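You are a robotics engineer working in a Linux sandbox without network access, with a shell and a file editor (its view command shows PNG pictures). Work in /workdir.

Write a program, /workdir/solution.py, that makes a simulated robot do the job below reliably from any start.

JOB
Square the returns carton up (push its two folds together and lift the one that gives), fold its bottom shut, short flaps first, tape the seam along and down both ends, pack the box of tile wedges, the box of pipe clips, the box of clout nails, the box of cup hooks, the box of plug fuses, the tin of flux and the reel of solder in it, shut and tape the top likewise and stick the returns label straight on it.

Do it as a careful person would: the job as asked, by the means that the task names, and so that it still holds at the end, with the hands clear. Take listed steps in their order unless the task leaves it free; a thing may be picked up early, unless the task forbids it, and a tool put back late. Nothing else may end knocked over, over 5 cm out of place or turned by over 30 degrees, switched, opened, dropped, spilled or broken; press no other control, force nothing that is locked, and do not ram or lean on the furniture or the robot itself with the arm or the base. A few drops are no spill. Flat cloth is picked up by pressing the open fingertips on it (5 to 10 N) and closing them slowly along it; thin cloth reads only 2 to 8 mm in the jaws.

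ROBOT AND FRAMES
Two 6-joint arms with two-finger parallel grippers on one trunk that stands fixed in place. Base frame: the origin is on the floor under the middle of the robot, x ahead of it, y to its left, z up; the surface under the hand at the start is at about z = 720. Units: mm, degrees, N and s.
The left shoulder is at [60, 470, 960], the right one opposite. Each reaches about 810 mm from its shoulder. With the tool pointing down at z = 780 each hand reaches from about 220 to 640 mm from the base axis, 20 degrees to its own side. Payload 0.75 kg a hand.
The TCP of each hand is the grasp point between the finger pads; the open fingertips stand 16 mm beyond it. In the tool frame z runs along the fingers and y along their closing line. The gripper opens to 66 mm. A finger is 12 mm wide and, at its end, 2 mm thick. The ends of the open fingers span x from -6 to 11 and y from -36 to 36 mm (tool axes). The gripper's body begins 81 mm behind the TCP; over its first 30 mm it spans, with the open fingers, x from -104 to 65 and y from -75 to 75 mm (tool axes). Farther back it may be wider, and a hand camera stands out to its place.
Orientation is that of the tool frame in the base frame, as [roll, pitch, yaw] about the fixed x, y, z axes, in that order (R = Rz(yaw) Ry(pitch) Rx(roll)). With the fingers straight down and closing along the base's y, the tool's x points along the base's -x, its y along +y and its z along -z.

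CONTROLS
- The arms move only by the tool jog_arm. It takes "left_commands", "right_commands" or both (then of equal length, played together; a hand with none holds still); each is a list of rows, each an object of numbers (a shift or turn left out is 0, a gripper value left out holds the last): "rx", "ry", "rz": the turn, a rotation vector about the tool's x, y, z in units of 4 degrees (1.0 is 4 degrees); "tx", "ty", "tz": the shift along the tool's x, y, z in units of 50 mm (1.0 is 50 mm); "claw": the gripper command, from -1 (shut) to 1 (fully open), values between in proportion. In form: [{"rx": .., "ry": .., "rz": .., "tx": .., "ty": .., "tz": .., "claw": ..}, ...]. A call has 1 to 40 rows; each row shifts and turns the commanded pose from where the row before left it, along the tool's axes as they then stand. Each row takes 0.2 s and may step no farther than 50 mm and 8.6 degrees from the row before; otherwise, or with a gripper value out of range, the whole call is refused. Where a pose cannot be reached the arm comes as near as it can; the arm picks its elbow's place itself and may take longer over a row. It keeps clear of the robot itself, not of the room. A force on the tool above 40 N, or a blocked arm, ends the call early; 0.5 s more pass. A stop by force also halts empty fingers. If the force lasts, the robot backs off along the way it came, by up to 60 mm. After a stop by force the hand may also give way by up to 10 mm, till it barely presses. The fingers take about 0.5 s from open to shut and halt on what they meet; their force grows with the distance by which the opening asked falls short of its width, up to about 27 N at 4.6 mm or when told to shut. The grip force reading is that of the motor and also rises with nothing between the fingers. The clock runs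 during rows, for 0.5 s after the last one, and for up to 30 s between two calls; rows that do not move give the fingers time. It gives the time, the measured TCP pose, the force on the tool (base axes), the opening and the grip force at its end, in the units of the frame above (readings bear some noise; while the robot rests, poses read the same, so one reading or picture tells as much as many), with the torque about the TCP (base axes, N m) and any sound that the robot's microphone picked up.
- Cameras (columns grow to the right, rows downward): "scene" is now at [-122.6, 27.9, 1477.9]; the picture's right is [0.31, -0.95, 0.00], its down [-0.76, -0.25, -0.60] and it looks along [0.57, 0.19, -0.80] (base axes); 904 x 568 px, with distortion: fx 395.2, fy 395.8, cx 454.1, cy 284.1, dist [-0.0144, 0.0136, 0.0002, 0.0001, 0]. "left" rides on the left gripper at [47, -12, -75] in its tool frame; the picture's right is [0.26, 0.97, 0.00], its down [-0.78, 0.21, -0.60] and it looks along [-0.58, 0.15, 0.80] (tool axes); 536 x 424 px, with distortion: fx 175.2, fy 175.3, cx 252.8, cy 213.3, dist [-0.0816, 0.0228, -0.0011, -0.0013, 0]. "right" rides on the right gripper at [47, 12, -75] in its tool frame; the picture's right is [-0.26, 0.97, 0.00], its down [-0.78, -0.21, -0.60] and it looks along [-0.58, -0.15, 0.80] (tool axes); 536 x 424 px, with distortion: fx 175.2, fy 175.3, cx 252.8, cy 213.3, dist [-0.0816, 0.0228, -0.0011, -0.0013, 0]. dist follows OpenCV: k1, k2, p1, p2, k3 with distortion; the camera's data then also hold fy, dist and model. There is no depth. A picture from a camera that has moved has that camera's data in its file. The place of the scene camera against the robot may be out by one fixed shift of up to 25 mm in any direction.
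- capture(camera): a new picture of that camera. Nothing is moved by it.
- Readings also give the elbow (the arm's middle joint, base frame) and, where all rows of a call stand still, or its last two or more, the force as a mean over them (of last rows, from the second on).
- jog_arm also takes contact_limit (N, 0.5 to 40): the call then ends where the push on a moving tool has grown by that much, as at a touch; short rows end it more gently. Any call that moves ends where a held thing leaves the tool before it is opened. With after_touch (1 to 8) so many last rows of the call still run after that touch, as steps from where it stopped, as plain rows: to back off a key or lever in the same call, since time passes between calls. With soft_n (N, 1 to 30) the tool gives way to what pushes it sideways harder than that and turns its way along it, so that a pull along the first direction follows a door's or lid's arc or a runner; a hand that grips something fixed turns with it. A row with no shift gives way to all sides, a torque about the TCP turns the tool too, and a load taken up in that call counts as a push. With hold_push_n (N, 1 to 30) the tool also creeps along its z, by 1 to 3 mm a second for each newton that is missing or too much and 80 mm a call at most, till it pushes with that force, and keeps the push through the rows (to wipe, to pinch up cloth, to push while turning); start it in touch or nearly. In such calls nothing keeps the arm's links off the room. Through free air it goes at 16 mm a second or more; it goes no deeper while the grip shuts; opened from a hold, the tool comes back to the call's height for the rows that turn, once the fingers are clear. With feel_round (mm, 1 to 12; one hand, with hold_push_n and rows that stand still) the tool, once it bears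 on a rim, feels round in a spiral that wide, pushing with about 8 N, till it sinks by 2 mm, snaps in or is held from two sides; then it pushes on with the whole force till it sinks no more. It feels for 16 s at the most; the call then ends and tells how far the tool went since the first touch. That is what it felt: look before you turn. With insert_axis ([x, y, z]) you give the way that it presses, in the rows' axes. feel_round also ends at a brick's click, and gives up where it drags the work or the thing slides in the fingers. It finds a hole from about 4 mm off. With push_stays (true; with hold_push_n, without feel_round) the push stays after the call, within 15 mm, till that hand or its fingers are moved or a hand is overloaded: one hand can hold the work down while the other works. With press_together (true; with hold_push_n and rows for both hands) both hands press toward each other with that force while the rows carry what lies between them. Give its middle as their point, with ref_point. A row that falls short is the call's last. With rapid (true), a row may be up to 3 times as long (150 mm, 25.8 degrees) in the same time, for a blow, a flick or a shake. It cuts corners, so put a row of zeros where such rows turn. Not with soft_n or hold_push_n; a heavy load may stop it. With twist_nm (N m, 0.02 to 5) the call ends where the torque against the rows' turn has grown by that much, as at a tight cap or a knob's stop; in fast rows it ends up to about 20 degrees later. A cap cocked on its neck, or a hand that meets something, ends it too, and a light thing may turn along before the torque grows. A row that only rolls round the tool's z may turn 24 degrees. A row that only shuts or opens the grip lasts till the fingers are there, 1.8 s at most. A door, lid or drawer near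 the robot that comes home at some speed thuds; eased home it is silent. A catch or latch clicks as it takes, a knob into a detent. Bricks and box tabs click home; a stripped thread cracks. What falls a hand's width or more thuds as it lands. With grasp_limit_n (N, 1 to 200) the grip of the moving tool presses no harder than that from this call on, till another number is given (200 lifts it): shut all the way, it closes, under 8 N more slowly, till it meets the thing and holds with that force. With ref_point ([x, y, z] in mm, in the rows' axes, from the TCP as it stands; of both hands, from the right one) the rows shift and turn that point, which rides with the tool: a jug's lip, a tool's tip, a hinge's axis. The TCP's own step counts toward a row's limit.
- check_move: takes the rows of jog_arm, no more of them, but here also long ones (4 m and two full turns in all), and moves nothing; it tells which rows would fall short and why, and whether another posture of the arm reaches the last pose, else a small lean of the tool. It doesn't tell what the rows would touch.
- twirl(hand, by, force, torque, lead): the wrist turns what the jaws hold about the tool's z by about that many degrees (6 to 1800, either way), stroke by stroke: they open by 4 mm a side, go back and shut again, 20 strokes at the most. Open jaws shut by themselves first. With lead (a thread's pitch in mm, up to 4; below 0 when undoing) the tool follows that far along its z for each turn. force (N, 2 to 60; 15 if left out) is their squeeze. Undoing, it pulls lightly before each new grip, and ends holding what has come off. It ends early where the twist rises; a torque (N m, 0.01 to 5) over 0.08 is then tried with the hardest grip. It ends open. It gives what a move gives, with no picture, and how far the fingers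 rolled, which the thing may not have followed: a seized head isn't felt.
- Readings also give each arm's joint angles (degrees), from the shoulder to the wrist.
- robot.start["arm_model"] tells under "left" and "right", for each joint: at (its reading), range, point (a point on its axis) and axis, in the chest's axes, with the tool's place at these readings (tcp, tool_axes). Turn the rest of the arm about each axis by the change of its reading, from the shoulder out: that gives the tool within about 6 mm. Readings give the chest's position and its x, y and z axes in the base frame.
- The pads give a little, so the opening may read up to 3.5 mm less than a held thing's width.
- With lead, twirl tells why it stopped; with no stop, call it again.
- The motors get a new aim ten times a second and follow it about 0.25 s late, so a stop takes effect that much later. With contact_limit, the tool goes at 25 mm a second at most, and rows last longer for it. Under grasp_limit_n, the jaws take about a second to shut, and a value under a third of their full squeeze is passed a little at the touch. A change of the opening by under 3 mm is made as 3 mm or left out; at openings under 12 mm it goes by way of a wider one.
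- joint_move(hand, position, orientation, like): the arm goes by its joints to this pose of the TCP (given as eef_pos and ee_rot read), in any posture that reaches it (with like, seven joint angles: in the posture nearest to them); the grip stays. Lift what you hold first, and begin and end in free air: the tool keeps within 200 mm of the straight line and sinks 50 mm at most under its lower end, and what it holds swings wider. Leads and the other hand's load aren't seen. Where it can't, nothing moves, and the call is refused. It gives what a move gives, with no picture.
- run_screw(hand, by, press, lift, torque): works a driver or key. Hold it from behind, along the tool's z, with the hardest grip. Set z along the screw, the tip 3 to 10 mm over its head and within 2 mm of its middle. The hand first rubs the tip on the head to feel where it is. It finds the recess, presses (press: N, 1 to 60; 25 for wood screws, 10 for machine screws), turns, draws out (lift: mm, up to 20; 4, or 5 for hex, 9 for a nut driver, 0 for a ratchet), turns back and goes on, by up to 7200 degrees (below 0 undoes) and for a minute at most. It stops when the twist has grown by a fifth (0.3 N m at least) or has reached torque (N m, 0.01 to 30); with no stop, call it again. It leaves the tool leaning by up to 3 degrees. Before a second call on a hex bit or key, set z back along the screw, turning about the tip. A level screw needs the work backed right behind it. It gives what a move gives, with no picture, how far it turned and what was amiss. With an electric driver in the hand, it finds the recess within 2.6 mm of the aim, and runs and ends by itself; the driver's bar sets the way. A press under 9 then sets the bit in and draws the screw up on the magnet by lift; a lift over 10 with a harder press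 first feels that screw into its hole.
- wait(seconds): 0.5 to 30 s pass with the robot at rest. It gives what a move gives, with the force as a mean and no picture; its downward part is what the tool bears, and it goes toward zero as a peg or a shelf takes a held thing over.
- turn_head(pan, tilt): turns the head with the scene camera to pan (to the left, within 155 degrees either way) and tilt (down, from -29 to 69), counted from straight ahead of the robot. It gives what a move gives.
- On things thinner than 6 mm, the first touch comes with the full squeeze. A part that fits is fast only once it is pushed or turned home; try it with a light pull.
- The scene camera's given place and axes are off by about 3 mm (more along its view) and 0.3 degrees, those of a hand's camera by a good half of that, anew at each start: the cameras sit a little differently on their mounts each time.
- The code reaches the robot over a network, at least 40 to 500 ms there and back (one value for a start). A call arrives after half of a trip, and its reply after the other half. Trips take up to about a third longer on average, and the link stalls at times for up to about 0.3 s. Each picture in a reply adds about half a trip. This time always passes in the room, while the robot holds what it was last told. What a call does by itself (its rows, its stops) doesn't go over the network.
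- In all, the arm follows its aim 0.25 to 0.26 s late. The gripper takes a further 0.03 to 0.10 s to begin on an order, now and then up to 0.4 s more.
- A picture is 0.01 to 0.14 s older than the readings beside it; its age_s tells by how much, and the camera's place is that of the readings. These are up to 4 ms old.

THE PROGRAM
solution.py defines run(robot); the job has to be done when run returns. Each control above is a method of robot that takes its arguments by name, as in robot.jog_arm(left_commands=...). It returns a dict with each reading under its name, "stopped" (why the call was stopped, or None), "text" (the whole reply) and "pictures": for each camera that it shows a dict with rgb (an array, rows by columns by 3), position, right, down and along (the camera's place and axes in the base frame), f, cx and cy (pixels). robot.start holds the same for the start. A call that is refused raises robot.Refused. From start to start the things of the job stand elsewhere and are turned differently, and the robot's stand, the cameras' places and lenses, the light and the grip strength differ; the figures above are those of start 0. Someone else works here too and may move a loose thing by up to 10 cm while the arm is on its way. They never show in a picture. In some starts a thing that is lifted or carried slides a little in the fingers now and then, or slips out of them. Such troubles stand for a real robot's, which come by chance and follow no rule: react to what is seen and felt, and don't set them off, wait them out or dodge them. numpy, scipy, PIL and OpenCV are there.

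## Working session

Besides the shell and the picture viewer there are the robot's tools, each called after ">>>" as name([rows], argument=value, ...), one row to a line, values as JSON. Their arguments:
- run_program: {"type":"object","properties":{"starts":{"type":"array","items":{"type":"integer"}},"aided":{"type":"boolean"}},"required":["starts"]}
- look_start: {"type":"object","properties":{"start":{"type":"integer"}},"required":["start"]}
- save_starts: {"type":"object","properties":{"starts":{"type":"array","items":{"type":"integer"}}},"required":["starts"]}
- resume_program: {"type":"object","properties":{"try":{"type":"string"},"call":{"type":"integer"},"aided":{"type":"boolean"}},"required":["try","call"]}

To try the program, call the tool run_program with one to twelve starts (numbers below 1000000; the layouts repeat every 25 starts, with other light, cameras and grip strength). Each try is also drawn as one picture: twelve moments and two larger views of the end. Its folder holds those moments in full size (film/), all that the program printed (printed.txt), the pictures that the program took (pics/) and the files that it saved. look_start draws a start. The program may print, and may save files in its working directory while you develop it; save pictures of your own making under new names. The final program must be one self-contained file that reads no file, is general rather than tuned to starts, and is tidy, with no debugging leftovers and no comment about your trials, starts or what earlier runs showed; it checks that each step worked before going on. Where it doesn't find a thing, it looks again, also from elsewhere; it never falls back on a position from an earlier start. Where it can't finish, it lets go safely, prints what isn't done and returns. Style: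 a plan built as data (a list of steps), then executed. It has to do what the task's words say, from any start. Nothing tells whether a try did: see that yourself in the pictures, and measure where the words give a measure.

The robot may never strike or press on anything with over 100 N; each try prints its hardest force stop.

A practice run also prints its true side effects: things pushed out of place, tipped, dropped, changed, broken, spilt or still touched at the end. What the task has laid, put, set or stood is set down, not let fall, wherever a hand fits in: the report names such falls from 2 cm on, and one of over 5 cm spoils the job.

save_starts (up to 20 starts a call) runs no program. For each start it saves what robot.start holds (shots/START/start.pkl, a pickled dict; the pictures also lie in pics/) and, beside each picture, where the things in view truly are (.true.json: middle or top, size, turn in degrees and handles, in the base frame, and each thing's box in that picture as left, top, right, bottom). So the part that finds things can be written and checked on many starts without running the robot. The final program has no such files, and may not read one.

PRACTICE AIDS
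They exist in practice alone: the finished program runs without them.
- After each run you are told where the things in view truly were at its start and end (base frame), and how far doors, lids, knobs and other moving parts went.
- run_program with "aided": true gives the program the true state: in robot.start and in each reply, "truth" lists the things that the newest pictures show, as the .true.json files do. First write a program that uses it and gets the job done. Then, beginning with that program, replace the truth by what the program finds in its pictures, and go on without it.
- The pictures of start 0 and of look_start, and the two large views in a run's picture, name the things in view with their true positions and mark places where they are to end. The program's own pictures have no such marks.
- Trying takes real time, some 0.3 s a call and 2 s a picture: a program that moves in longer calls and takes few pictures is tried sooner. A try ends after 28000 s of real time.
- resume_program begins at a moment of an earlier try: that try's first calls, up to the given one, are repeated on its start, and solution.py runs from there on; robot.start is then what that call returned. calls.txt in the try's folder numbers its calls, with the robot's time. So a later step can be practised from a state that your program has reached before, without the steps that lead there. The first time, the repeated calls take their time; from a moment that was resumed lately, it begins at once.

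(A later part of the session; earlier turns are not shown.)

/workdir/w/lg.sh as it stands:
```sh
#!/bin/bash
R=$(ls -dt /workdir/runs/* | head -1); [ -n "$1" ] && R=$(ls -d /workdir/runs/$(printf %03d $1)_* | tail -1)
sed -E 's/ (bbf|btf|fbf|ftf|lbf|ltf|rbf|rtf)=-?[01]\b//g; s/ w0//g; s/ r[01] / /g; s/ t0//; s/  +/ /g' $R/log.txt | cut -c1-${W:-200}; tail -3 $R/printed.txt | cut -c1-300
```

```bash
cd /workdir; cat src/a_geom.py src/b_motion.py
```

```text
import itertools
import math
from collections import namedtuple

import cv2
import numpy as np
from scipy import ndimage, optimize, sparse
from scipy.spatial import distance

# ---------------------------------------------------------------- geometry

X, Y, Z = np.eye(3)
TABLE = 720.0


class Trouble(Exception):
    """A step did not work out."""


class OutOfReach(Trouble):
    """An arm cannot follow a path."""


def vec(*a):
    return np.array(a, float)


def norm(v):
    return float(np.linalg.norm(v))


def unit(v):
    return np.asarray(v, float) / np.linalg.norm(v)


def cos_sin(deg):
    return math.cos(math.radians(deg)), math.sin(math.radians(deg))


def wrap(deg, period=360):
    return (deg + period / 2) % period - period / 2


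def rot_x(deg):
    c, s = cos_sin(deg)
    return np.array([[1, 0, 0], [0, c, -s], [0, s, c]])


def rot_y(deg):
    c, s = cos_sin(deg)
    return np.array([[c, 0, s], [0, 1, 0], [-s, 0, c]])


def rot_z(deg):
    c, s = cos_sin(deg)
    return np.array([[c, -s, 0], [s, c, 0], [0, 0, 1]])


def from_rotvec(deg):
    return cv2.Rodrigues(np.radians(np.asarray(deg, float)))[0]


def to_rotvec(R):
    v = vec(R[2, 1] - R[1, 2], R[0, 2] - R[2, 0], R[1, 0] - R[0, 1]) / 2
    s, c = norm(v), (np.trace(R) - 1) / 2
    if s < 1e-4:
        return np.degrees(v if c > 0 else cv2.Rodrigues(R)[0].ravel())
    return v * math.degrees(math.atan2(s, c)) / s


def from_euler(e):
    return rot_z(e[2]) @ rot_y(e[1]) @ rot_x(e[0])


def to_euler(R):
    yaw = math.degrees(math.atan2(R[1, 0], R[0, 0]))
    B = rot_z(-yaw) @ R
    return [math.degrees(math.atan2(-B[1, 2], B[1, 1])), math.degrees(math.atan2(-B[2, 0], B[0, 0])), yaw]


def heading(v):
    return math.degrees(math.atan2(v[1], v[0]))


def frame(z, x=None, y=None):
    """Axes with the given z, and x or y as near to the given direction as can be."""
    z = unit(z)
    if y is None:
        y = np.cross(z, x)
    x = unit(np.cross(y, z))
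    return np.column_stack([x, np.cross(z, x), z])


class Pose(namedtuple('Pose', 'p R')):
    """A place and its axes, or a stack of them. pose @ pose chains them, pose @ points maps points."""

    def __matmul__(self, other):
        if isinstance(other, Pose):
            return Pose(self.p + (self.R @ other.p[..., None])[..., 0], self.R @ other.R)
        return self.p + (self.R @ np.asarray(other, float)[..., None])[..., 0]

    def inverse(self):
        return Pose(-self.R.T @ self.p, self.R.T)

    def local(self, points):
        return (np.asarray(points, float) - self.p) @ self.R

    def shifted(self, d):
        return Pose(self.p + d, self.R)

    def ahead(self, mm):
        return Pose(self.p + mm * self.R[..., 2], self.R)

    def toward(self, other, f):
        return Pose(self.p + f * (other.p - self.p), self.R @ from_rotvec(f * to_rotvec(self.R.T @ other.R)))

    def angle_to(self, other):
        return norm(to_rotvec(self.R.T @ other.R))


def stack(poses):
    return Pose(np.array([pose.p for pose in poses]), np.array([pose.R for pose in poses]))


def turned(R):
    return Pose(np.zeros(R.shape[:-1]), R)


WORLD = turned(np.eye(3))
DOWN = frame(-Z, y=Y)
TIP = 16.0


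def tips_at(point, R):
    """The tool pose that puts the middle of the fingertips at a point."""
    return Pose(np.asarray(point, float) - TIP * R[..., 2], R)


# ---------------------------------------------------------------- kinematics

SIDES = ('left', 'right')
SIGN = {'left': 1, 'right': -1}
SHOULDER = {side: vec(60, 470 * SIGN[side], 960) for side in SIDES}
UPPER, UPPER_BEND, FORE, HAND = math.hypot(300, 60), math.degrees(math.atan2(60, 300)), 300.0, 199.7
LIMITS = np.array([[-175, 175], [-104, 70], [2, 178], [-175, 175], [-105, 126], [-175, 175]], float)
Links = namedtuple('Links', 'tool elbow wrist axes')


def links(side, q):
    s = -SIGN[side]
    waist = rot_z(s * q[0])
    elbow = SHOULDER[side] + waist @ rot_y(q[1] + UPPER_BEND)[:, 2] * UPPER
    fore = waist @ rot_y(q[1] + q[2])
    wrist = elbow + fore[:, 2] * FORE
    rolled = fore @ rot_z(s * q[3])
    R = rolled @ rot_y(q[4]) @ rot_z(s * q[5])
    axes = np.array([s * Z, waist[:, 1], waist[:, 1], s * fore[:, 2], rolled[:, 1], s * R[:, 2]])
    return Links(Pose(wrist + R[:, 2] * HAND, R), elbow, wrist, axes)


def jacobian(side, q):
    """Shift (mm) and turn (rad) of the tool per radian of each joint."""
    k = links(side, q)
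    origins = np.array([SHOULDER[side], SHOULDER[side], k.elbow, k.wrist, k.wrist, k.wrist])
    return np.vstack([np.cross(k.axes, k.tool.p - origins).T, k.axes.T])


def postures(side, pose):
    """Joint angles for a pose, or a stack, with the elbow up: one set for each way of bending the wrist; NaN if none."""
    s = -SIGN[side]
    x, y, z = (pose.p - pose.R[..., 2] * HAND - SHOULDER[side]).T
    d = np.sqrt(x * x + y * y + z * z)
    d = np.where((d > 60) & (d < UPPER + FORE - 0.5), d, np.nan)
    yaw, lean = np.arctan2(y, x), np.arctan2(np.hypot(x, y), z)
    shoulder = lean - np.arccos((UPPER ** 2 + d * d - FORE ** 2) / (2 * UPPER * d)) - math.radians(UPPER_BEND)
    pitch = lean + np.arccos((FORE ** 2 + d * d - UPPER ** 2) / (2 * FORE * d))
    cy, sy, cp, sp = np.cos(yaw), np.sin(yaw), np.cos(pitch), np.sin(pitch)
    fore = np.array([[cy * cp, -sy, cy * sp], [sy * cp, cy, sy * sp], [-sp, 0 * sp, cp]]).T
    W = fore @ pose.R
    bend = np.arccos(np.clip(W[..., 2, 2], -1, 1))
    return np.degrees([np.array([s * yaw, shoulder, pitch - shoulder, s * np.arctan2(f * W[..., 1, 2], f * W[..., 0, 2]),
                                 f * bend, s * np.arctan2(f * W[..., 2, 1], -f * W[..., 2, 0])]).T for f in (1, -1)])


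def margin(q):
    """Degrees to the nearest joint limit."""
    return np.nan_to_num(np.minimum(q - LIMITS[:, 0], LIMITS[:, 1] - q).min(-1), nan=-1)

# ---------------------------------------------------------------- moving the arms

STIFFNESS = vec(75, 265, 227, 80, 150, 12)
SAG = vec(0, 0.17, 0.09, 0.8, 0.4, 0)
FRICTION = vec(0.16, 0.2, 0.06, 0.25, 0.2, 0.22)
LOAD_FRICTION = vec(0, 0.09, 0.11, 0, 0, 0)
OPEN, SHUT = 66.0, 0.0
NO_PUSH = np.zeros(3)
Way = namedtuple('Way', 'pose opening push', defaults=(None, NO_PUSH))
Knot = namedtuple('Knot', 'q opening push', defaults=(None, NO_PUSH))
Load = namedtuple('Load', 'balls weight centre point up')
NO_LOAD = Load(np.zeros((0, 4)), 0.0, np.zeros(3), TIP * Z, None)


def gravity_torques(side, q):
    k = links(side, q)
    fore = unit(k.wrist - k.elbow)
    masses = [(0.8, (SHOULDER[side] + k.elbow) / 2, 2), (0.45, k.elbow + 120 * fore, 3),
              (0.35, k.wrist - 40 * fore, 4), (0.8, k.wrist + 85 * k.tool.R[:, 2], 6)]
    origins = [SHOULDER[side], SHOULDER[side], k.elbow, k.wrist, k.wrist, k.wrist]
    out = np.zeros(6)
    for mass, at, joints in masses:
        for i in range(joints):
            arm, axis = at - origins[i], k.axes[i]
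            out[i] += 9.81e-3 * mass * (arm[0] * axis[1] - arm[1] * axis[0])
    return out


class Arm:
    """One arm: turns true tool poses into commands and readings into true poses."""

    def __init__(self, side):
        self.side = side
        self.zero, self.base, self.mount = np.zeros(6), np.zeros(3), np.zeros(6)
        self.sent = self.aim = self.q = None
        self.load, self.borne = NO_LOAD, 0.0
        self.drag, self.push, self.opening = np.zeros(6), np.zeros(3), OPEN

    def read(self, reply):
        side = self.side
        self.q = np.delete(reply[side + '_joint angles'], 2)
        self.raw = Pose(vec(*reply[side + '_eef_pos']), from_euler(reply[side + '_ee_rot']))
        self.force = vec(*reply[side + '_contact_force'])
        self.width = reply[side + '_gripper_width']

    def restart(self):
        """Takes the measured pose for the commanded one, as the robot does after a stop."""
        self.sent, self.aim = self.raw, self.q
        self.drag, self.push = np.zeros(6), np.zeros(3)

    def true_pose(self, q):
        return links(self.side, q + self.zero).tool.shifted(self.base)

    @property
    def pose(self):
        return self.true_pose(self.q)

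    @property
    def goal(self):
        return self.true_pose(self.aim)

    def options(self, pose):
        return postures(self.side, pose.shifted(-self.base)) - self.zero

    def solve(self, pose, near):
        q = min(self.options(pose), key=lambda a: np.abs(a - near).sum())
        if margin(q) < 1:
            raise OutOfReach(f'the {self.side} hand cannot reach {pose.p.round()}')
        return q

    def command(self, q, drag, push):
        """Joint aims that make the soft joints stand at q while the tool bears its load and pushes with a force."""
        weight, R, lift = gravity_torques(self.side, q), links(self.side, q).tool.R, self.borne * Z
        torque = np.cross(R @ self.load.point, push) + np.cross(R @ self.load.centre, lift)
        give = np.degrees(jacobian(self.side, q).T @ np.append(push + lift, torque) / 1000 / STIFFNESS)
        aim = q - SAG * weight + drag * (FRICTION + LOAD_FRICTION * np.abs(weight)) + give
        aim[2] = max(aim[2], UPPER_BEND + 6)
        return np.clip(aim, LIMITS[:, 0] + 0.5, LIMITS[:, 1] - 0.5)


class Rig:
    """The robot with both arms."""

    def __init__(self, robot):
        self.robot = robot
        self.arms = {side: Arm(side) for side in SIDES}
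        self.left, self.right = self.arms['left'], self.arms['right']
        self.head_shift, self.head_mount = np.zeros(3), np.zeros(6)
        for arm in self.arms.values():
            arm.read(robot.start)
            arm.restart()

    def call(self, control, **arguments):
        reply = getattr(self.robot, control)(**arguments)
        if 'left_eef_pos' in reply:
            for arm in self.arms.values():
                arm.read(reply)
        return reply

    def move(self, step=30, turn=6, **ways):
        """Takes one or both hands straight to a pose or Way each."""
        ways = {side: way if isinstance(way, Way) else Way(way) for side, way in ways.items()}
        count = max(max(norm(way.pose.p - self.arms[side].goal.p) / 25, way.pose.angle_to(self.arms[side].goal) / 8, 1)
                    for side, way in ways.items())
        knots = {}
        for side, way in ways.items():
            arm = self.arms[side]
            knots[side] = [Knot(arm.aim)]
            for f in np.linspace(0, 1, math.ceil(count) + 1)[1:]:
                q = arm.solve(arm.goal.toward(way.pose, f), knots[side][-1].q)
                knots[side].append(Knot(q, way.opening, arm.push + f * (way.push - arm.push)))
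        self.follow(step, turn, **{side: run[1:] for side, run in knots.items()})

    def follow(self, step=30, turn=6, **knots):
        """Takes one or both arms through Knots, side by side, at most step mm and turn degrees in a row."""
        rows = {side: [] for side in knots}
        last = {side: Knot(self.arms[side].aim, None, self.arms[side].push) for side in knots}
        for pair in zip(*knots.values()):
            target = dict(zip(knots, pair))
            count = max(self.rows_needed(side, last[side], knot, step, turn) for side, knot in target.items())
            for side, (q, opening, push) in target.items():
                rows[side] += [Knot(last[side].q + f * (q - last[side].q), opening,
                                    last[side].push + f * (push - last[side].push)) for f in np.arange(1, count + 1) / count]
            last = target
        self.play(rows)

    @staticmethod
    def rows_needed(side, a, b, step, turn):
        poses = [links(side, q).tool for q in np.linspace(a.q, b.q, 5)]
        pace = max(max(norm(u.p - v.p) / step, u.angle_to(v) / turn) for u, v in zip(poses, poses[1:]))
        return math.ceil(max(4 * pace, np.abs(b.q - a.q).max() / 8, norm(b.push - a.push) / 5, 1) - 0.05)

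    def play(self, rows):
        for start in range(0, len(next(iter(rows.values()))), 40):
            commands = {side + '_commands': [self.row(self.arms[side], *r) for r in rows[side][start:start + 40]]
                        for side in rows}
            reply = self.call('jog_arm', **commands)
            short = [key for key in reply if 'out of reach' in key]
            if reply['stopped'] or short:
                for side in rows:
                    self.arms[side].restart()
                raise Trouble(reply['stopped'] or short[0])

    @staticmethod
    def row(arm, q, opening, push):
        arm.drag = np.clip(arm.drag + (q - arm.aim) / 0.4, -1, 1)
        arm.aim, arm.push = q, push
        arm.borne += np.clip(arm.load.weight - arm.borne, -1.5, 1.5)
        delta = arm.sent.inverse() @ links(arm.side, arm.command(q, arm.drag, push)).tool
        turn = to_rotvec(delta.R)
        shift, turn = delta.p * min(1, 49 / (norm(delta.p) + 1e-9)), turn * min(1, 8.5 / (norm(turn) + 1e-9))
        arm.sent = arm.sent @ Pose(shift, from_rotvec(turn))
        row = dict(zip(('tx', 'ty', 'tz', 'rx', 'ry', 'rz'), [*(shift / 50).tolist(), *(turn / 4).tolist()]))
        if opening is not None:
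            arm.opening = opening
            row['claw'] = float(2 * opening / OPEN - 1)
        return row

    def grip(self, **openings):
        """Sets the jaws' openings while the hands stay as they are."""
        self.call('jog_arm', **{side + '_commands': [{'claw': float(2 * opening / OPEN - 1)}]
                                for side, opening in openings.items()})
        for side, opening in openings.items():
            self.arms[side].opening = opening
```

```bash
cd /workdir; cat src/d_space.py src/e_carton.py src/dev.py; cat w/b.sh
```

```text
# ---------------------------------------------------------------- keeping clear

Block = namedtuple('Block', 'pose half')


def block(pose, low, high):
    """The box between two corners that are given in a pose's axes."""
    low, high = vec(*low), vec(*high)
    return Block(Pose(pose @ ((low + high) / 2), pose.R), np.abs(high - low) / 2)


def balls_on(low, high, radius=5, gap=13):
    """Balls (x, y, z, radius) that line the faces of a box."""
    ticks = [np.linspace(a + radius, b - radius, max(2, math.ceil((b - a - 2 * radius) / gap) + 1))
             for a, b in zip(low, high)]
    return np.array([[*p, radius] for p in itertools.product(*ticks) if any(c in (t[0], t[-1]) for c, t in zip(p, ticks))])


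def finger_balls():
    balls = []
    for z in (14.5, 10, 4, -3, -11, -20, -30, -42, -55, -68):
        back = min(TIP - z, 61)
        inner, outer, wide = 0.087 * back, 2 + 0.41 * back, np.interp(back, (0, 61), (8.5, 30))
        radius = min((outer - inner) / 2, 6)
        across = np.linspace(radius - wide, wide - radius, math.ceil(2 * (wide - radius) / (4 + radius)) + 1)
        balls += [[x + 2.5, y, z, radius] for x in across for y in {round(inner + radius, 1), round(outer - radius, 1)}]
    return np.array(balls)


FINGER = finger_balls()
PALM = np.vstack([balls_on((-30, -75, -104), (25, 75, -79), 7, 16), balls_on((-104, -25, -140), (-30, 25, -92), 8, 18),
                  balls_on((30, -28, -98), (65, 28, -72), 7, 16), [[0, 0, z, 36] for z in (-130, -160, -200)]])
FURNITURE = [block(WORLD, (100, -1000, 0), (1200, 1000, TABLE)), block(WORLD, (-300, -700, 770), (175, 700, 830))]


LIMB_RADII = vec(36, 36, 36, 36, 36, 38, 45, 52, 40, 30, 30, 30)
Balls = namedtuple('Balls', 'centres radii')


def arm_balls(side, tool, q, opening, load):
    """Balls that cover an arm, or a stack of them: first the fingers and what they hold, then the hand and links."""
    finger = FINGER + (0, opening / 2, 0, 0)
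    hand = np.vstack([finger, finger * (1, -1, 1, 1), load.balls, PALM])
    yaw, lean = np.radians(-SIGN[side] * q[..., 0]), np.radians(q[..., 1] + UPPER_BEND)
    upper = UPPER * np.array([np.cos(yaw) * np.sin(lean), np.sin(yaw) * np.sin(lean), np.cos(lean)]).T[..., None, :]
    elbow, wrist, f = SHOULDER[side] + upper, tool.ahead(-HAND).p[..., None, :], np.linspace(0, 1, 8)[:, None]
    centres = [tool.p[..., None, :] + hand[:, :3] @ tool.R.swapaxes(-1, -2), wrist + f * (elbow - wrist),
               elbow - f[1:5] * upper]
    return Balls(np.concatenate(centres, -2).astype(np.float32), np.append(hand[:, 3], LIMB_RADII).astype(np.float32))


def gap_to_blocks(balls, blocks):
    gap = np.full(balls.centres.shape[:-2], 100.0)
    points = balls.centres.reshape(-1, 3)
    low, high = points.min(0) - 80, points.max(0) + 80
    for pose, half in blocks:
        extent = np.abs(pose.R) @ half
        if np.all(pose.p + extent > low) and np.all(pose.p - extent < high):
            beyond = np.abs(np.float32(pose.R.T) @ points.T - np.float32(pose.p @ pose.R)[:, None]) - np.float32(half)[:, None]
            apart = np.sqrt((np.maximum(beyond, 0) ** 2).sum(0)) + np.minimum(beyond.max(0), 0)
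            gap = np.minimum(gap, (apart.reshape(balls.centres.shape[:-1]) - balls.radii).min(-1))
    return gap


def coarse(balls):
    """An arm's balls with only every third one of the hand."""
    some = np.r_[0:len(balls.radii) - 15:3, -15:0]
    return Balls(balls.centres[..., some, :], balls.radii[some])


def gap_between(balls, others):
    centres, radii = coarse(balls)
    apart = (distance.cdist(centres.reshape(-1, 3), others.centres) - others.radii).min(1)
    return (apart.reshape(centres.shape[:-1]) - radii).min(-1)


def other(side):
    return SIDES[1 - SIDES.index(side)]


def route(side, start, goal, room):
    """Joint angles to pass on a way from start to goal. room(q) tells the arm's clearance."""
    ends = min(room(start), 25) - 1, min(room(goal), 25) - 1

    def length(a, b):
        return norm((a - b) * (6, 5, 4, 2, 2, 1))

    def clear(a, b):
        fractions = np.linspace(0, 1, 2 + int(length(a, b) / 14))
        path = (a + f * (b - a) for f in sorted(fractions, key=lambda v: (v * 7.3) % 1))
        return all(room(q) >= min(25, ends[0] + length(q, start) / 8, ends[1] + length(q, goal) / 8) for q in path)

    if clear(start, goal):
        return [goal]
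    random = np.random.default_rng(0)
    f = random.uniform(-0.1, 1.1, (900, 1)) + random.normal(0, 0.2, (900, 6))
    vias = start + f * (goal - start) + random.normal((0, -12, -8, 0, 0, 0), (20, 18, 18, 15, 25, 10), (900, 6))
    vias = sorted((q for q in vias if margin(q) > 6 and q[2] > 25), key=lambda q: length(start, q) + length(q, goal))
    out, back = [], []
    for via in vias:
        if room(via) < 30 or links(side, via).tool.p[0] < 120:
            continue
        reached, leads_on = clear(start, via), clear(via, goal)
        if reached and leads_on:
            return [via, goal]
        for pair in [(via, b) for b in back[:6]] * reached + [(a, via) for a in out[:6]] * leads_on:
            if clear(*pair):
                return [*pair, goal]
        out += [via] * reached
        back += [via] * leads_on
    raise OutOfReach(f'the {side} hand finds no free way')


def strain(q):
    """How near joint angles come to their limits, to a straight elbow and to a straight wrist."""
    spare, elbow = margin(q), np.nan_to_num(q[..., 2]) - UPPER_BEND
    cost = np.maximum(0, 1 - spare / 12) + 2 * np.maximum(0, 1 - elbow / 40) ** 2
    cost += 0.5 * np.maximum(0, 1 - np.abs(np.nan_to_num(q[..., 4])) / 15)
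    return np.where((spare < 2.5) | (elbow < 14), np.inf, cost)


Station = namedtuple('Station', 'poses opening push avoid touch cost', defaults=(NO_PUSH, (), (), 0.0))
Path = namedtuple('Path', 'side knots picks cost room')


class Pilot(Rig):
    """The robot, with a sense of the room that its arms need."""

    def balls(self, side, q=None, opening=None):
        arm = self.arms[side]
        q = arm.aim if q is None else q
        return arm_balls(side, arm.true_pose(q), q, arm.opening if opening is None else opening, arm.load)

    def swept(self, side, knots=(Knot(None),)):
        """The room that an arm takes as it stands, or at all of some knots."""
        return Balls(*map(np.concatenate, zip(*(coarse(self.balls(side, *knot[:2])) for knot in knots))))

    def room_at(self, side, station, picks, q, load, partner):
        balls = arm_balls(side, Pose(station.poses.p[picks], station.poses.R[picks]), q, station.opening, load)
        body = Balls(balls.centres[:, -len(PALM) - len(LIMB_RADII):], balls.radii[-len(PALM) - len(LIMB_RADII):])
        gaps = [gap_to_blocks(balls, station.avoid), gap_to_blocks(body, [*station.touch, *FURNITURE])]
        return np.min(gaps if partner is None else [*gaps, gap_between(balls, partner) - 15], 0)

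    def costs(self, side, stations, want, turn, stay, load, partners):
        """Dynamic programming over the stations' poses and both wrist postures."""
        arm, total, before, trail = self.arms[side], None, None, []
        for station, partner in zip(stations, partners):
            count = len(station.poses.p)
            q, axes = arm.options(station.poses).reshape(-1, 6), np.tile(station.poses.R.reshape(-1, 9), (2, 1))
            own = (strain(q).reshape(2, -1) + station.cost).ravel()
            live = np.flatnonzero(own < np.inf)
            if total is None:
                apart = np.abs(q[live] - arm.aim)
                reach, came = 0.02 * apart.sum(1) + np.where(stay & (apart.max(1) > 40), np.inf, 0), live
            else:
                was, was_q, was_axes = before
                barred = distance.cdist(q[live], was_q, 'chebyshev') > 40
                if turn is None:
                    barred |= live[:, None] % count != was % count
                else:
                    barred |= axes[live] @ was_axes.T < 1 + 2 * cos_sin(turn)[0]
                step = np.where(barred, np.inf, total + 0.04 * distance.cdist(q[live], was_q))
                reach, came = step.min(1), step.argmin(1)
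            keep = reach < np.inf
            if not keep.any():
                raise OutOfReach(f'the {side} hand cannot reach {station.poses.p[0].round()}')
            live, reach, came = live[keep], reach[keep], came[keep]
            picks, back = np.unique(live % count, return_inverse=True)
            room = self.room_at(side, station, picks, q[picks], load, partner)[back]
            keep = room > 0
            if not keep.any():
                raise OutOfReach(f'the {side} hand finds no room at {station.poses.p[0].round()}')
            live, room = live[keep], room[keep]
            total = reach[keep] + own[live] + 4 * np.maximum(0, 1 - room / want) ** 2
            before = live, q[live], axes[live]
            trail.append((live % count, q[live], came[keep], room))
        return total, trail

    def plan(self, side, stations, want=12, turn=None, stay=False, load=None, beside=None):
        """The best path that takes one pose from each station.

        The whole arm keeps clear of a station's blocks to avoid, and all but the fingers and their load of those to
        touch, if it can by want mm. From station to station the tool turns by turn degrees at most; without turn it
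        takes the same pick at all of them. With stay the path begins near the present joint angles. The other arm
        takes the room that beside lists, station by station (None for none), or else stands as it does."""
        partners = beside or [self.swept(other(side))]
        partners = partners + partners[-1:] * len(stations)
        total, trail = self.costs(side, stations, want, turn, stay, load or self.arms[side].load, partners)
        at, knots, picks, room = total.argmin(), [], [], math.inf
        for station, (pick, q, came, gap) in zip(stations[::-1], trail[::-1]):
            knots.insert(0, Knot(q[at], station.opening, station.push))
            picks.insert(0, pick[at])
            room, at = min(room, gap[at]), came[at]
        return Path(side, knots, picks, total.min() / len(stations), room)

    def plan_both(self, left, right, **how):
        """Paths that both hands pass side by side, station by station."""
        stations = {'left': left, 'right': right}
        for side in SIDES:
            first = self.plan(side, stations[side], beside=[None], **how)
            taken = [self.swept(side, [knot]) for knot in first.knots]
            try:
                second = self.plan(other(side), stations[other(side)], beside=taken, **how)
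            except OutOfReach:
                if side == SIDES[-1]:
                    raise
                continue
            return {path.side: path for path in (first, second)}

    def travel(self, side, goal, blocks):
        """Takes an arm through free air to the given joint angles."""
        arm, partner = self.arms[side], self.swept(other(side))

        def room(q):
            balls = self.balls(side, q)
            if arm.load.up is not None and (arm.true_pose(q).R @ arm.load.up)[2] < -0.25:
                return -1
            return min(gap_to_blocks(balls, [*blocks, *FURNITURE]), gap_between(balls, partner) - 15)

        step, turn = (25, 4) if arm.load.weight else (40, 7)
        self.follow(step, turn, **{side: [Knot(q) for q in route(side, arm.aim, goal, room)]})

    def approach(self, path, blocks):
        """Brings a hand to the beginning of its path."""
        side, (q, opening, _) = path.side, path.knots[0]
        self.travel(side, q, blocks)
        if opening != self.arms[side].opening:
            self.grip(**{side: opening})


# ---------------------------------------------------------------- the carton

HALF_LENGTH, HALF_WIDTH, BOARD, FLAP = 122.0, 87.0, 4.0, 86.0
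SHORT, LONG = (0, 180), (90, -90)


class Carton:
    """The standing carton. Its pose lies on the table under its middle, with x along the seam.

    An upper flap is named by the heading of its wall in those axes. Its fold is 0 upright and 90 shut."""

    def __init__(self, pose, top):
        self.pose, self.top = pose, top
        self.folds = dict.fromkeys(SHORT + LONG, 0.0)

    def hinge(self, flap):
        """Axes in the middle of a flap's crease: x outward, z up."""
        out, height = (HALF_LENGTH, self.top - 6) if flap in SHORT else (HALF_WIDTH, self.top - 2)
        return self.pose @ Pose(rot_z(flap) @ vec(out, 0, height), rot_z(flap))

    def flap(self, flap, fold):
        """Axes of a folded flap: x out of its outer face, z from the crease to its edge."""
        return self.hinge(flap) @ Pose(np.zeros(3), rot_y(-fold))

    def flap_block(self, flap, fold=None):
        half = HALF_WIDTH - 4 if flap in SHORT else HALF_LENGTH - 1
        return block(self.flap(flap, self.folds[flap] if fold is None else fold), (-2, -half, 0), (2, half, FLAP))

    def walls(self):
        return [block(self.hinge(flap), (-2, -half, -self.top), (2, half, 0))
                for flaps, half in ((SHORT, HALF_WIDTH), (LONG, HALF_LENGTH)) for flap in flaps]

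    def blocks(self, but=()):
        return self.walls() + [self.flap_block(flap) for flap in self.folds if flap not in but]

    def hull(self):
        reach = max(FLAP * max(cos_sin(fold)[0], 0) for fold in self.folds.values())
        return block(self.pose, (-HALF_LENGTH - 2, -HALF_WIDTH - 2, 0), (HALF_LENGTH + 2, HALF_WIDTH + 2, self.top + reach))

# ======== DEV ONLY
import pickle,base64,time,traceback
CALS={7:[[.78,.05,-.24,-2.77,2.01,-2.96],[1.6,0,-.3],[.26,.75,-1.16,.22,.24,.2],[1.06,.15,.33,-3.31,.6,2.2],[3.8,3.3,1.3],[2.19,1.86,.54,-.06,.04,.02],[-9.5,-1,-11.8],[1.07,2.17,1.06,-.17,-.17,.11]]}
def setcal(s,c): s.left.zero,s.left.base,s.left.mount,s.right.zero,s.right.base,s.right.mount,s.head_shift,s.head_mount=[np.array(x,float) for x in c]
def getcal(s): return [s.left.zero,s.left.base,s.left.mount,s.right.zero,s.right.base,s.right.mount,s.head_shift,s.head_mount]
I_=lambda v:','.join('%d'%round(x) for x in v)
class Dev(Pilot):
    def __init__(s,robot,cal=CALS[7]):
        s.n=0; s.log=open('log.txt','w'); s.T={}; s.last=robot.start; s.tag=''
        st=pickle.loads(base64.b64decode(RESUME)) if RESUME else None
        if st:
            s.robot=robot; s.n=st['n']; s.arms={h:Arm(h) for h in SIDES}; s.left,s.right=s.arms['left'],s.arms['right']; s.T=st['T']; s.last=st['last']
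            for h in SIDES: s.arms[h].__dict__.update({k:({'P':Pose,'L':Load}[v[0]](*v[1]) if isinstance(v,list) else v) for k,v in st['arms'][h].items() if v is not None})
            setcal(s,st['cal'])
        else:
            Rig.__init__(s,robot)
            if cal: setcal(s,cal)
    def say(s,*a): print(*a,file=s.log,flush=True)
    def save(s):
        arms={h:{k:(['P',tuple(v)] if isinstance(v,Pose) else ['L',tuple(v)] if isinstance(v,Load) else v) for k,v in a.__dict__.items()} for h,a in s.arms.items()}
        with open('rec.pk','ab') as f: pickle.dump(dict(n=s.n,cal=getcal(s),arms=arms,T=s.T,tag=s.tag,last={k:v for k,v in s.last.items() if k not in('pictures','truth','arm_model')}),f)
    def call(s,control,**k):
        s.n+=1; r=Rig.call(s,control,**k)
        if 'left_eef_pos' in r: s.last=r
        if control=='capture':
            for t in r.get('truth') or []: s.T[t['name']]=dict(t,seen=s.n)
            c=k['camera']; pickle.dump(dict(cal=getcal(s),pic=r['pictures'][c],truth=r.get('truth'),read={k:v for k,v in s.last.items() if k not in('pictures','truth','arm_model')}),open(f'c{s.n:03d}_{c}.pkl','wb'))
        if control not in('jog_arm','joint_move'): s.save()
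        return r
    def show(s,hs):
        s.save(); snd=[l for l in s.last['text'].split('\n') if 'sound' in l or 'heard' in l]
        s.say(s.n,s.tag,*[f"{h[0].upper()} {I_(a.pose.p)} e {I_(a.pose.p-a.goal.p)} r{a.pose.angle_to(a.goal):.0f}{' Q'+I_(a.q-a.aim) if np.abs(a.q-a.aim).max()>8 else ''} F {I_(a.force)} w{a.width:.0f}" for h in hs for a in [s.arms[h]]],*snd); s.tag=''
    def play(s,rows):
        try: Rig.play(s,rows)
        except Trouble as e: s.say('   TROUBLE',str(e)[:150]); s.show(list(rows)); raise
        s.show(list(rows))
    def grip(s,**k): Rig.grip(s,**k); s.tag='grip'; s.show(list(k))
    def see(s,c='scene',say=True):
        s.call('capture',camera=c); o=[]
        for n,t in s.T.items():
            if t['seen']!=s.n: continue
            if n=='returns carton': o.append(f"C {I_(t['centre'])} y{t['yaw']:.0f} t{t['tilt']}")
            elif 'now' in t: o.append(''.join(w[0] for w in n.split()[2:])+f"={t['now']:.0f}")
            elif 'gun' in n and t['tilt']: o.append(f"gun {I_(t['centre'])} t{t['tilt']} h{I_(t['handles'][0])}")
            elif 'tape' in n and 'gun' not in n: o.append(str(t))
        s.say(f'   [{s.n}{c[0]}]',*(sorted(o) if say else []))
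def run(robot):
    b=Dev(robot)
    try: experiment(b)
    except Exception: b.say(traceback.format_exc()[-500:]); b.see()
#!/bin/bash
# b.sh EXP [RUN CALL] : build a dev solution.py
cd /workdir
python3 - "$@" <<'P'
import sys,pickle,base64,glob
res=''
if len(sys.argv)>2:
    d=sorted(glob.glob(f'runs/{int(sys.argv[2]):03d}_*'))[-1]; f=open(d+'/rec.pk','rb'); st=None
    while True:
        try: r=pickle.load(f)
        except EOFError: break
        if r['n']<=int(sys.argv[3]): st=r
    assert st['n']==int(sys.argv[3]),st['n']
    res=base64.b64encode(pickle.dumps(st)).decode()
open('solution.py','w').write(''.join(open(f).read() for f in sorted(glob.glob('src/[a-z]_*.py')))+f'\nRESUME={res!r}\n'+open('src/dev.py').read()+open(f'src/{sys.argv[1]}.py').read())
P
python3 w/dry2.py
```

```bash
cd /workdir; cat src/x1.py; echo -------; tail -n +$(( $(wc -l < src/x1.py) + 1 )) src/e20.py
```

```text
def standing(b,which='bottom'):
    cs=[];ys=[]
    for n,d in(('front',87),('back',87),('left',122),('right',122)):
        t=b.T.get(f'returns carton {n} {which} flap')
        if t and t['seen']==b.n:
            a=vec(*t['axis']); inward=np.cross(a,Z); cs.append(vec(*t['pivot'])+inward*d); ys.append(heading(a)+(90 if d>100 else 0))
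    if not cs: return None
    c=np.mean(cs,0); y=ys[0]+np.mean(wrap(np.array(ys)-ys[0],180))
    return Pose(vec(c[0],c[1],TABLE),rot_z(wrap(y-b.seam,180)+b.seam))
def update(b,C):
    b.see(); C.pose=standing(b,'bottom' if C.top>150 else 'top') or C.pose; b.say('      C',I_(C.pose.p),'%.1f'%heading(C.pose.R[:,0]))
def family(*ranges):
    return np.array(list(itertools.product(*ranges)),float)
def pushes(C,flap,folds,r,F,leans,sides,rolls=(0,180)):
    H=C.hinge(flap); avoid=C.blocks(but=[flap]); tags=family(leans,sides,rolls)
    R=np.array([H.R@rot_x(sd)@rot_y(lean)@DOWN@rot_z(roll) for lean,sd,roll in tags]); cost=np.abs(tags[:,1])/100
    st=[Station(tips_at(C.flap(flap,0)@(g,0,r),R),SHUT,NO_PUSH,avoid+[C.flap_block(flap,0)],(),cost) for g in(40,20)]
    return st+[Station(tips_at(C.flap(flap,a)@(4,0,r),R),SHUT,-F(a)*C.flap(flap,a).R[:,0],avoid,[C.flap_block(flap,a)],cost) for a in folds],tags
def free(knots): return [Knot(k.q,k.opening) for k in knots]
ROLLER=vec(235.3,-33.5,0)
def hold(beta): return tips_at((60,0,-22),rot_y(-beta)@DOWN)
HOLD=hold(36)
GUN=np.array([[u,0,0,17] for u in range(-50,80,20)]+[[133+29*cos_sin(a)[0],25+29*cos_sin(a)[1],0,25] for a in range(0,360,30)]+[[u,-15,w,12] for u in(190,205) for w in(-17,0,17)]+[[235,-33,w,12] for w in(-17,0,17)],float)
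GUNLOAD=Load(np.column_stack([HOLD.local(GUN[:,:3]),GUN[:,3]]),4.5,HOLD.local((130,10,0)),HOLD.local(ROLLER),HOLD.R.T@Z)
def gun_R(e,roll=0,yaw=0):
    c,s=cos_sin(e); u=-(X*c+Z*s); v=-X*s+Z*c
    return rot_z(yaw)@rot_x(roll)@np.column_stack([u,v,np.cross(u,v)])
def roller_at(C,x,z,es,F=(0,0),dev=(0,),like=None,y=0):
    tags=family(es,dev,dev); R=np.array([gun_R(*t) for t in tags])
    cost=(np.abs(tags[:,1])+np.abs(tags[:,2]))/6+(np.abs(tags[:,0]-like)/20 if like else 0)
    return Station(C.pose@Pose(vec(x,y,z)-R@ROLLER,R)@HOLD,SHUT,C.pose.R@vec(F[0],0,F[1]),(),[C.hull()],cost),tags
def straddle(C,x,F=14):
    tags=family((30,40,50,60),(0,-10,-20,-30),(0,180)); R=np.array([C.pose.R@rot_z(az)@rot_y(lean)@DOWN@rot_z(roll) for lean,az,roll in tags])
    return [Station(tips_at(C.pose@(x,0,C.top+h),R),OPEN,-f*Z,(),C.walls(),np.abs(tags[:,1])/60) for h,f in((75,0),(44,2),(20,F),(3,F))]
def aside(C,x,y,F=14):
    tags=family((30,45,60),(-30,-60,-90,-120),(0,180)); R=np.array([C.pose.R@rot_z(az)@rot_y(lean)@DOWN@rot_z(roll) for lean,az,roll in tags])
    return [Station(tips_at(C.pose@(x,y,C.top+h),R),SHUT,-f*Z,(),C.walls(),np.abs(tags[:,0]-50)/40+np.abs(tags[:,1]+90)/60) for h,f in((40,0),(8,0),(3,F))]
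def gunsay(b,C):
    t=next((t for n,t in b.T.items() if 'gun' in n),None); G=b.right.pose@HOLD.inverse()
    if t and t['seen']==b.n: b.say('      gun h err',I_(C.pose.R.T@(vec(*t['handles'][0])-G.p)),'roller',I_(C.pose.local(G@ROLLER)))
def tape_path(C):
    T=C.top; D=(-8,-4,0,4,8); up=range(80,96,5); dn=range(20,36,5); st=[]
    st+=[roller_at(C,-136-g,T-62,up,(F,0),like=88) for g,F in((25,0),(8,0),(0,6))]
    st+=[roller_at(C,-136,T-h,up,(6,0),like=85) for h in(45,30,15,5)]
    st+=[roller_at(C,-124-12*cos_sin(a)[0],T+12*cos_sin(a)[1],range(70,91,5),(3*cos_sin(a)[0],-3*cos_sin(a)[1]),like=80) for a in(0,30,60,90)]
    st+=[roller_at(C,x,T+12,range(20,86,4),(0,-7),D) for x in range(-114,115,12)]
    st+=[roller_at(C,124+12*cos_sin(a)[1],T+12*cos_sin(a)[0],dn,(-3*cos_sin(a)[1],-3*cos_sin(a)[0]),like=25) for a in(0,30,60,90)]
    st+=[roller_at(C,136,T-h,dn,(-5,0),like=25) for h in(10,25,40,55,70)]
    return [s for s,t in st],[t for s,t in st]
AWAY=vec(-90,-30,100,0,60,0)
-------
def fold(b,C,flaps,A,r,F,leans,sides):
    P=b.plan_both(*[pushes(C,f,A,r,F,leans,sides,(0,90,180,270))[0] for f in flaps],turn=15); b.say([(p.cost,p.room) for p in P.values()])
    for s in SIDES: b.approach(P[s],[C.hull()])
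    b.follow(6,**{s:P[s].knots[1:] for s in SIDES}); b.call('wait',seconds=30); update(b,C)
    b.follow(12,**{s:free(P[s].knots[::-1]) for s in SIDES}); update(b,C)
def experiment(b):
    b.seam=160
    R=lambda a:rot_z(a)@rot_y(-3.4)@rot_z(-90)@frame(-Z,x=-Y)
    b.move(step=15,right=tips_at((390,-167,1020),R(0))); b.move(step=15,right=tips_at((320,-132,1005),R(-20)))
    b.move(step=8,right=Way(tips_at((320,-132,964),R(-20)),None,vec(0,0,-2)))
    b.grip(right=30); b.move(right=tips_at((318,-140,1040),R(-20)))
    C=Carton(Pose(vec(350,-50,TABLE),rot_z(160)),189); update(b,C)
    fold(b,C,(0,180),(0,15,30,45,60,75,90,105,120,135),50,lambda a:np.interp(a,(0,15,90,135),(1,8,7,5)),range(-20,41,10),range(-40,41,10))
    C.folds.update({0:90,180:90})
    fold(b,C,(-90,90),(0,15,30,45,60,75,90),55,lambda a:np.interp(a,(0,15,90),(1,9,9)),range(-10,51,10),range(-50,51,10))
    C.folds.update({90:53,-90:53})
    G0=Pose(vec(332,-548,749),rot_z(5)); P=G0@hold(34)
    b.travel('right',b.right.options(P.shifted(50*Z))[1],[C.hull()]); b.grip(right=50)
    hull=C.hull(); C.folds.update({90:90,-90:90}); st,tags=tape_path(C); p=b.plan('right',st,turn=11,beside=[None],load=GUNLOAD)
    b.right.load=GUNLOAD; room=b.swept('right',p.knots[:16]); b.right.load=NO_LOAD
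    l=b.plan('left',straddle(C,95),beside=[None,None,None,room]); b.say(l.picks,l.room); b.approach(l,[hull]); b.follow(8,left=l.knots[1:]); update(b,C)
    b.move(step=15,right=P); b.grip(right=SHUT); b.right.load=GUNLOAD
    b.move(step=12,right=P.shifted(50*Z)); b.follow(20,3,right=[Knot(b.right.options(G0.shifted(240*Z)@HOLD)[0])])
    st,tags=tape_path(C); p=b.plan('right',st,turn=11,beside=[None])
    gaps=[gap_between(b.balls('right',k.q),b.swept('left')) for k in p.knots]; b.say(I_(gaps)); b.say(*[I_(t[i]) for t,i in zip(tags,p.picks)])
    b.approach(p,[C.hull()]); b.see(); gunsay(b,C)
    for i,j in((1,3),(3,7),(7,11),(11,16)): b.follow(5,3,right=p.knots[i:j]); b.see(); gunsay(b,C)
    b.move(left=b.left.goal); b.move(left=b.left.goal.shifted(40*Z)); b.move(left=Way(b.left.goal.shifted(10*Z+C.pose.R@vec(30,-70,0)),SHUT)); update(b,C)
    l=b.plan('left',aside(C,-20,-68),beside=[b.swept('right',p.knots[15:])]); b.approach(l,[C.hull()]); b.follow(8,left=l.knots[1:])
    b.say(I_([gap_between(b.balls('right',k.q),b.swept('left')) for k in p.knots[16:]]))
    for i,j in((16,31),(31,35),(35,37),(37,40)): b.follow(6,3,right=p.knots[i:j]); b.see(); gunsay(b,C)
    for e in(40,50,60,70,80):
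        c,s=cos_sin(e); x=124+max(12,24.5*s-11*c)
        b.move(5,3,right=Way(C.pose@Pose(vec(x,0,C.top-70)-gun_R(e)@ROLLER,gun_R(e))@HOLD,None,C.pose.R@vec(-5,0,0))); b.see(); gunsay(b,C)
```

```bash
cd /workdir
w/lg.sh 36 | tail -60; cat w/z.py; cat w/lib.py; cat w/dry2.py
```

```text
63 grip L 258,-20,995 e 0,1,0 F 1,0,1 w66
64 L 259,-17,919 e 1,3,-3 F 0,1,18 w66
 [65s] C 391,19,856 y159 t90 bbf=90 bw=92 fbf=90 rbf=90 rw=88
 C 357,-62,720 157.9
66 R 382,-544,741 e -1,-1,1 F -1,0,2 w50
67 grip R 382,-545,742 e 0,-1,2 F -3,1,2 w22
68 R 384,-546,790 e 1,-2,0 F 3,-1,-8 w22
69 R 383,-545,982 e 1,-2,2 F 2,1,-6 w22
234,217,210,214,219,218,217,213,214,211,190,157,130,86,53,29,23,19,18,19,15,14,13,7,-1,-12,-21,-25,-24,-45,-41,-49,-55,-58,-53,-43,-46,-40,-28,-23
85,0,0 85,0,0 85,0,0 85,0,0 85,0,0 85,0,0 85,0,0 80,0,0 80,0,0 80,0,0 75,0,0 68,-4,0 60,-8,4 52,-8,0 44,-4,0 36,0,0 36,0,0 36,0,0 36,0,0 36,0,0 36,0,0 36,0,0 36,0,0 36,0,0 36,0,0 36,0,0 36,0,0 36,0,0 
70 R 523,-119,1038 e -2,2,5 F -5,-2,-4 w22
 [71s] C 391,19,856 y159 t90 bbf=90 bw=92 fbf=90 gun 543,-130,992 t92 h518,-124,1083 rbf=90 rw=88
 gun h err -1,-3,-6 roller -158,-2,132
72 R 501,-111,1031 e -1,1,-3 F 10,0,-3 w22
 [73s] C 391,19,856 y159 t90 bbf=90 fbf=90 gun 519,-122,984 t92 h494,-115,1075 lbf=90 rbf=90 rw=88
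 gun h err 1,-3,-7 roller -131,-1,125
74 R 498,-106,1090 e -5,5,-1 F 5,0,-7 w22 heard: rip
 [75s] C 387,21,860 y159 t90 bbf=90 bw=92 fbf=90 gun 516,-118,1042 t92 h491,-110,1134 rbf=90 rw=88
 gun h err 2,-3,-7 roller -125,-3,184
76 R 465,-98,1101 e 4,-3,-7 F 7,3,-2 w22
 [77s] C 391,19,856 y159 t90 bbf=90 bw=92 fbf=90 gun 491,-113,1059 t91 h451,-98,1143 rbf=90 rw=88
 gun h err 0,-3,-7 roller -128,4,194
79 R 302,-32,1057 e 0,-2,0 F 0,-2,1 w22 heard: rip
 [80s] C 391,19,856 y159 t90 bbf=90 bw=92 fbf=90 gun 347,-54,1042 t90 h266,-23,1080 rbf=90 rw=88
 gun h err -4,-4,-6 roller -67,3,201
81 L 258,-21,919 e -1,0,-3 F 0,0,4 w66
82 L 257,-20,960 e -1,1,-3 F 1,-1,-4 w66
83 L 258,55,973 e 2,-1,0 F 0,-4,-1
 [84s] C 391,19,856 y159 t90 bbf=90 fbf=90 gun 347,-54,1042 t90 h266,-22,1080 lbf=90 rbf=90 rw=88
 C 357,-61,720 157.7
85 L 405,6,961 e -1,1,0 F -4,4,0
86 L 404,5,921 e -2,0,-2 F 2,-2,17
44,38,34,32,34,38,45,53,63,72,83,93,103,114,125,134,139,144,146,148,152,156,160,164
87 R 118,43,1035 e 0,-1,-2 F 1,-4,2 w22 heard: rip, rip, rip, rip, rip
 [88s] C 391,19,856 y159 t90 bbf=90 fbf=90 gun 165,21,1027 t90 h79,54,1052 lbf=90 lw=88 rbf=90
 gun h err -4,-4,-7 roller 113,3,200
89 R 100,54,1022 e 8,-1,5 r3 F 1,-2,-1 w22
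 [90s] C 391,19,856 y159 t90 bbf=90 fbf=90 gun 147,31,1018 t90 h60,65,1035 lbf=90 lw=88 rbf=90
 gun h err -6,-4,-7 roller 124,1,201
91 R 104,55,1006 e 11,0,14 r7 F -2,1,4 w22
 [92s] C 391,19,856 y159 t90 bbf=90 fbf=90 gun 151,33,1006 t88 h62,67,1014 lbf=90 lw=88 rbf=90
 gun h err -5,-4,-8 roller 113,-2,198
93 R 104,56,961 e 12,1,13 r11 Q-1,-1,0,-2,-1,-11 F 0,0,6 w26 heard: rip
 [94s] C 391,19,856 y159 t90 bbf=90 fbf=90 gun 150,35,974 t81 h63,70,958 lbf=90 lw=88 rbf=90
 gun h err -5,-6,-16 roller 109,-3,161
95 R 137,44,1001 e 13,-1,18 r11 Q-1,-1,0,-2,-1,-11 F -1,4,4 w26 heard: rip
 [96s] C 391,19,856 y159 t90 bbf=90 fbf=90 gun 184,20,1004 t77 h97,59,1009 lbf=90 lw=88 rbf=90
 gun h err -1,-9,-18 roller 100,-5,160
97 R 162,34,1022 e 13,0,20 r12 Q-1,-1,0,-3,-1,-11 F -2,4,6 w27 heard: rip
 [98s] C 391,19,856 y159 t90 bbf=90 fbf=90 gun 208,11,1019 t77 h123,49,1037 lbf=90 lw=88 rbf=90
 gun h err 3,-10,-17 roller 94,-8,160
99 R 186,23,1042 e 13,-1,27 r13 Q-1,-2,-1,-3,-1,-12 F -2,4,9 w28
 [100s] C 391,18,856 y159 t90 bbf=90 fbf=90 gun 232,1,1033 t76 h150,38,1063 lbf=90 lw=88 rbf=90
 gun h err 6,-11,-17 roller 92,-10,162
101 R 211,12,1060 e 12,-2,36 r14 Q-1,-3,-1,-4,-1,-12 F -3,2,14 w28 heard: rip
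 [102s] C 391,17,856 y159 t90 bbf=90 fbf=90 gun 256,-9,1044 t76 h177,25,1085 lbf=90 lw=88 rbf=90
 gun h err 10,-12,-17 roller 91,-14,166
103 R 235,3,1074 e 9,0,48 r17 Q-1,-4,-2,-3,0,-15 F -3,3,20 w30
 [104s] C 392,22,856 y159 t90 bbf=90 fbf=90 ftf=3 gun 279,-16,1054 t77 h204,12,1105 lbf=90 lw=88 rbf=90
 gun h err 13,-12,-15 roller 93,-21,172
# z.py RUN cols px width point|gun pats... : upright zoomed views -> w/m.jpg
exec(open('/workdir/w/lib.py').read())
def zoom(v,P,width,px,g=0.7):
    d=unit(P-v.pose.p); r=unit(np.cross(d,Z)); dn=np.cross(d,r); a=np.linspace(-width/2,width/2,px)[:,None]
    im=sample(v.rgb,v.project(grid(P,a*r,a*dn)),cv2.INTER_CUBIC)[:,:,::-1]; im=(255*(im/255.)**g).astype(np.uint8).copy()
    cv2.putText(im,f'{v.n}{v.camera[0]}',(3,14),0,0.5,(0,255,255),1); return im
if __name__=='__main__':
    run,cols,px,width,pt=int(sys.argv[1]),int(sys.argv[2]),int(sys.argv[3]),float(sys.argv[4]),sys.argv[5]; rig=fakerig(); ims=[]
    for pat in sys.argv[6:]:
        for v in getviews(rig,run,'%03d_*'%int(pat) if pat.isdigit() else pat):
            if pt.startswith('gun'):
                P=rig.right.true_pose(v.joints['right'])@tips_at((60,0,-22),rot_y(-32)@DOWN).inverse()@(225,-24,0)
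            elif pt in SIDES: P=rig.arms[pt].true_pose(v.joints[pt])@(0,0,16)
            else: P=vec(*map(float,pt.split(',')))
            ims.append(zoom(v,P,width,px))
    tile(ims,cols)
import glob,pickle,sys,os
for f in sorted(glob.glob('/workdir/src/[a-z]_*.py')): exec(open(f).read())
np.set_printoptions(linewidth=200,suppress=True,precision=2)
def rundir(run): return run if isinstance(run,str) else sorted(glob.glob(f'/workdir/runs/{int(run):03d}_*'))[-1]
def recs(run):
    f=open(rundir(run)+'/rec.pk','rb')
    while True:
        try: yield pickle.load(f)
        except EOFError: return
class _R: pass
def fakerig(start=None):
    r=_R(); r.start=start or pickle.load(open('/workdir/shots/7/start.pkl','rb')); return Rig(r)
def getview(rig,f):
    x=pickle.load(open(f,'rb'))
    for a in rig.arms.values(): a.read(x['read'])
    if 'cal' in x and not getattr(rig,'own',0): rig.left.zero,rig.left.base,rig.left.mount,rig.right.zero,rig.right.base,rig.right.mount,rig.head_shift,rig.head_mount=x['cal']
    v=View(rig,f[:-4].split('_')[-1],x['pic']); v.truth={t['name']:t for t in x['truth'] or []}; v.n=int(os.path.basename(f)[1:].split('_')[0]); v.read=x['read']; return v
def getviews(rig,run,pat='*'): return [getview(rig,f) for f in sorted(glob.glob(f'{rundir(run)}/c{pat}.pkl'))]
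def tile(ims,cols,f='/workdir/w/m.jpg'):
    H=max(i.shape[0] for i in ims); W=max(i.shape[1] for i in ims); ims=[cv2.copyMakeBorder(i,0,H-i.shape[0],0,W-i.shape[1],0) for i in ims]
    while len(ims)%cols: ims.append(ims[0]*0)
    im=np.vstack([np.hstack(ims[i:i+cols]) for i in range(0,len(ims),cols)]); cv2.imwrite(f,im); print(im.shape)
# dry run against a perfect kinematic robot
import os,pickle,numpy as np,base64
os.makedirs('/workdir/w/dry',exist_ok=True); src=open('/workdir/solution.py').read(); os.chdir('/workdir/w/dry')
if os.path.exists('rec.pk'): os.remove('rec.pk')
G={'__name__':'sol'}; exec(src,G); g=type('g',(),G)
S=pickle.load(open('/workdir/shots/7/start.pkl','rb'))
class Fake:
    class Refused(Exception): pass
    def __init__(s):
        s.start=S; s.st={k:v for k,v in S.items() if k!='pictures'}
        s.P={h:G['Pose'](np.array(S[h+'_eef_pos']),G['from_euler'](S[h+'_ee_rot'])) for h in('left','right')}
        if G['RESUME']:
            st=pickle.loads(base64.b64decode(G['RESUME'])); s.st=dict(st['last']); s.P={h:G['Pose'](*st['arms'][h]['sent'][1]) for h in s.P}
        s.st={k:v for k,v in s.st.items() if 'out of reach' not in k}
    def put(s,h,P,like=None):
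        q0=np.delete(like or s.st[h+'_joint angles'],2); q=min(G['postures'](h,P),key=lambda x:np.abs(x-q0).sum())
        s.P[h]=P; s.st=dict(s.st,**{h+'_eef_pos':list(P.p),h+'_ee_rot':G['to_euler'](P.R),h+'_joint angles':list(np.insert(q,2,0))},stopped=None,text='')
    def jog_arm(s,**k):
        for h in('left','right'):
            for r in k.get(h+'_commands') or []:
                t=50*np.array([r.get(a,0) for a in('tx','ty','tz')]); v=4*np.array([r.get(a,0) for a in('rx','ry','rz')]); s.put(h,s.P[h]@G['Pose'](t,G['from_rotvec'](v)))
        return s.st
    def joint_move(s,hand,position,orientation,like=None): s.put(hand,G['Pose'](np.array(position),G['from_euler'](orientation)),like); return s.st
    def capture(s,camera): return {'pictures':{camera:{}},'truth':[]}
    def __getattr__(s,n): return lambda **k:s.st
G['run'](Fake()); t=open('log.txt').read()
print('\n'.join(t.split('\n')[-16:]) if 'Traceback' in t or 'File' in t or 'TROUBLE' in t else 'dry ok')
```

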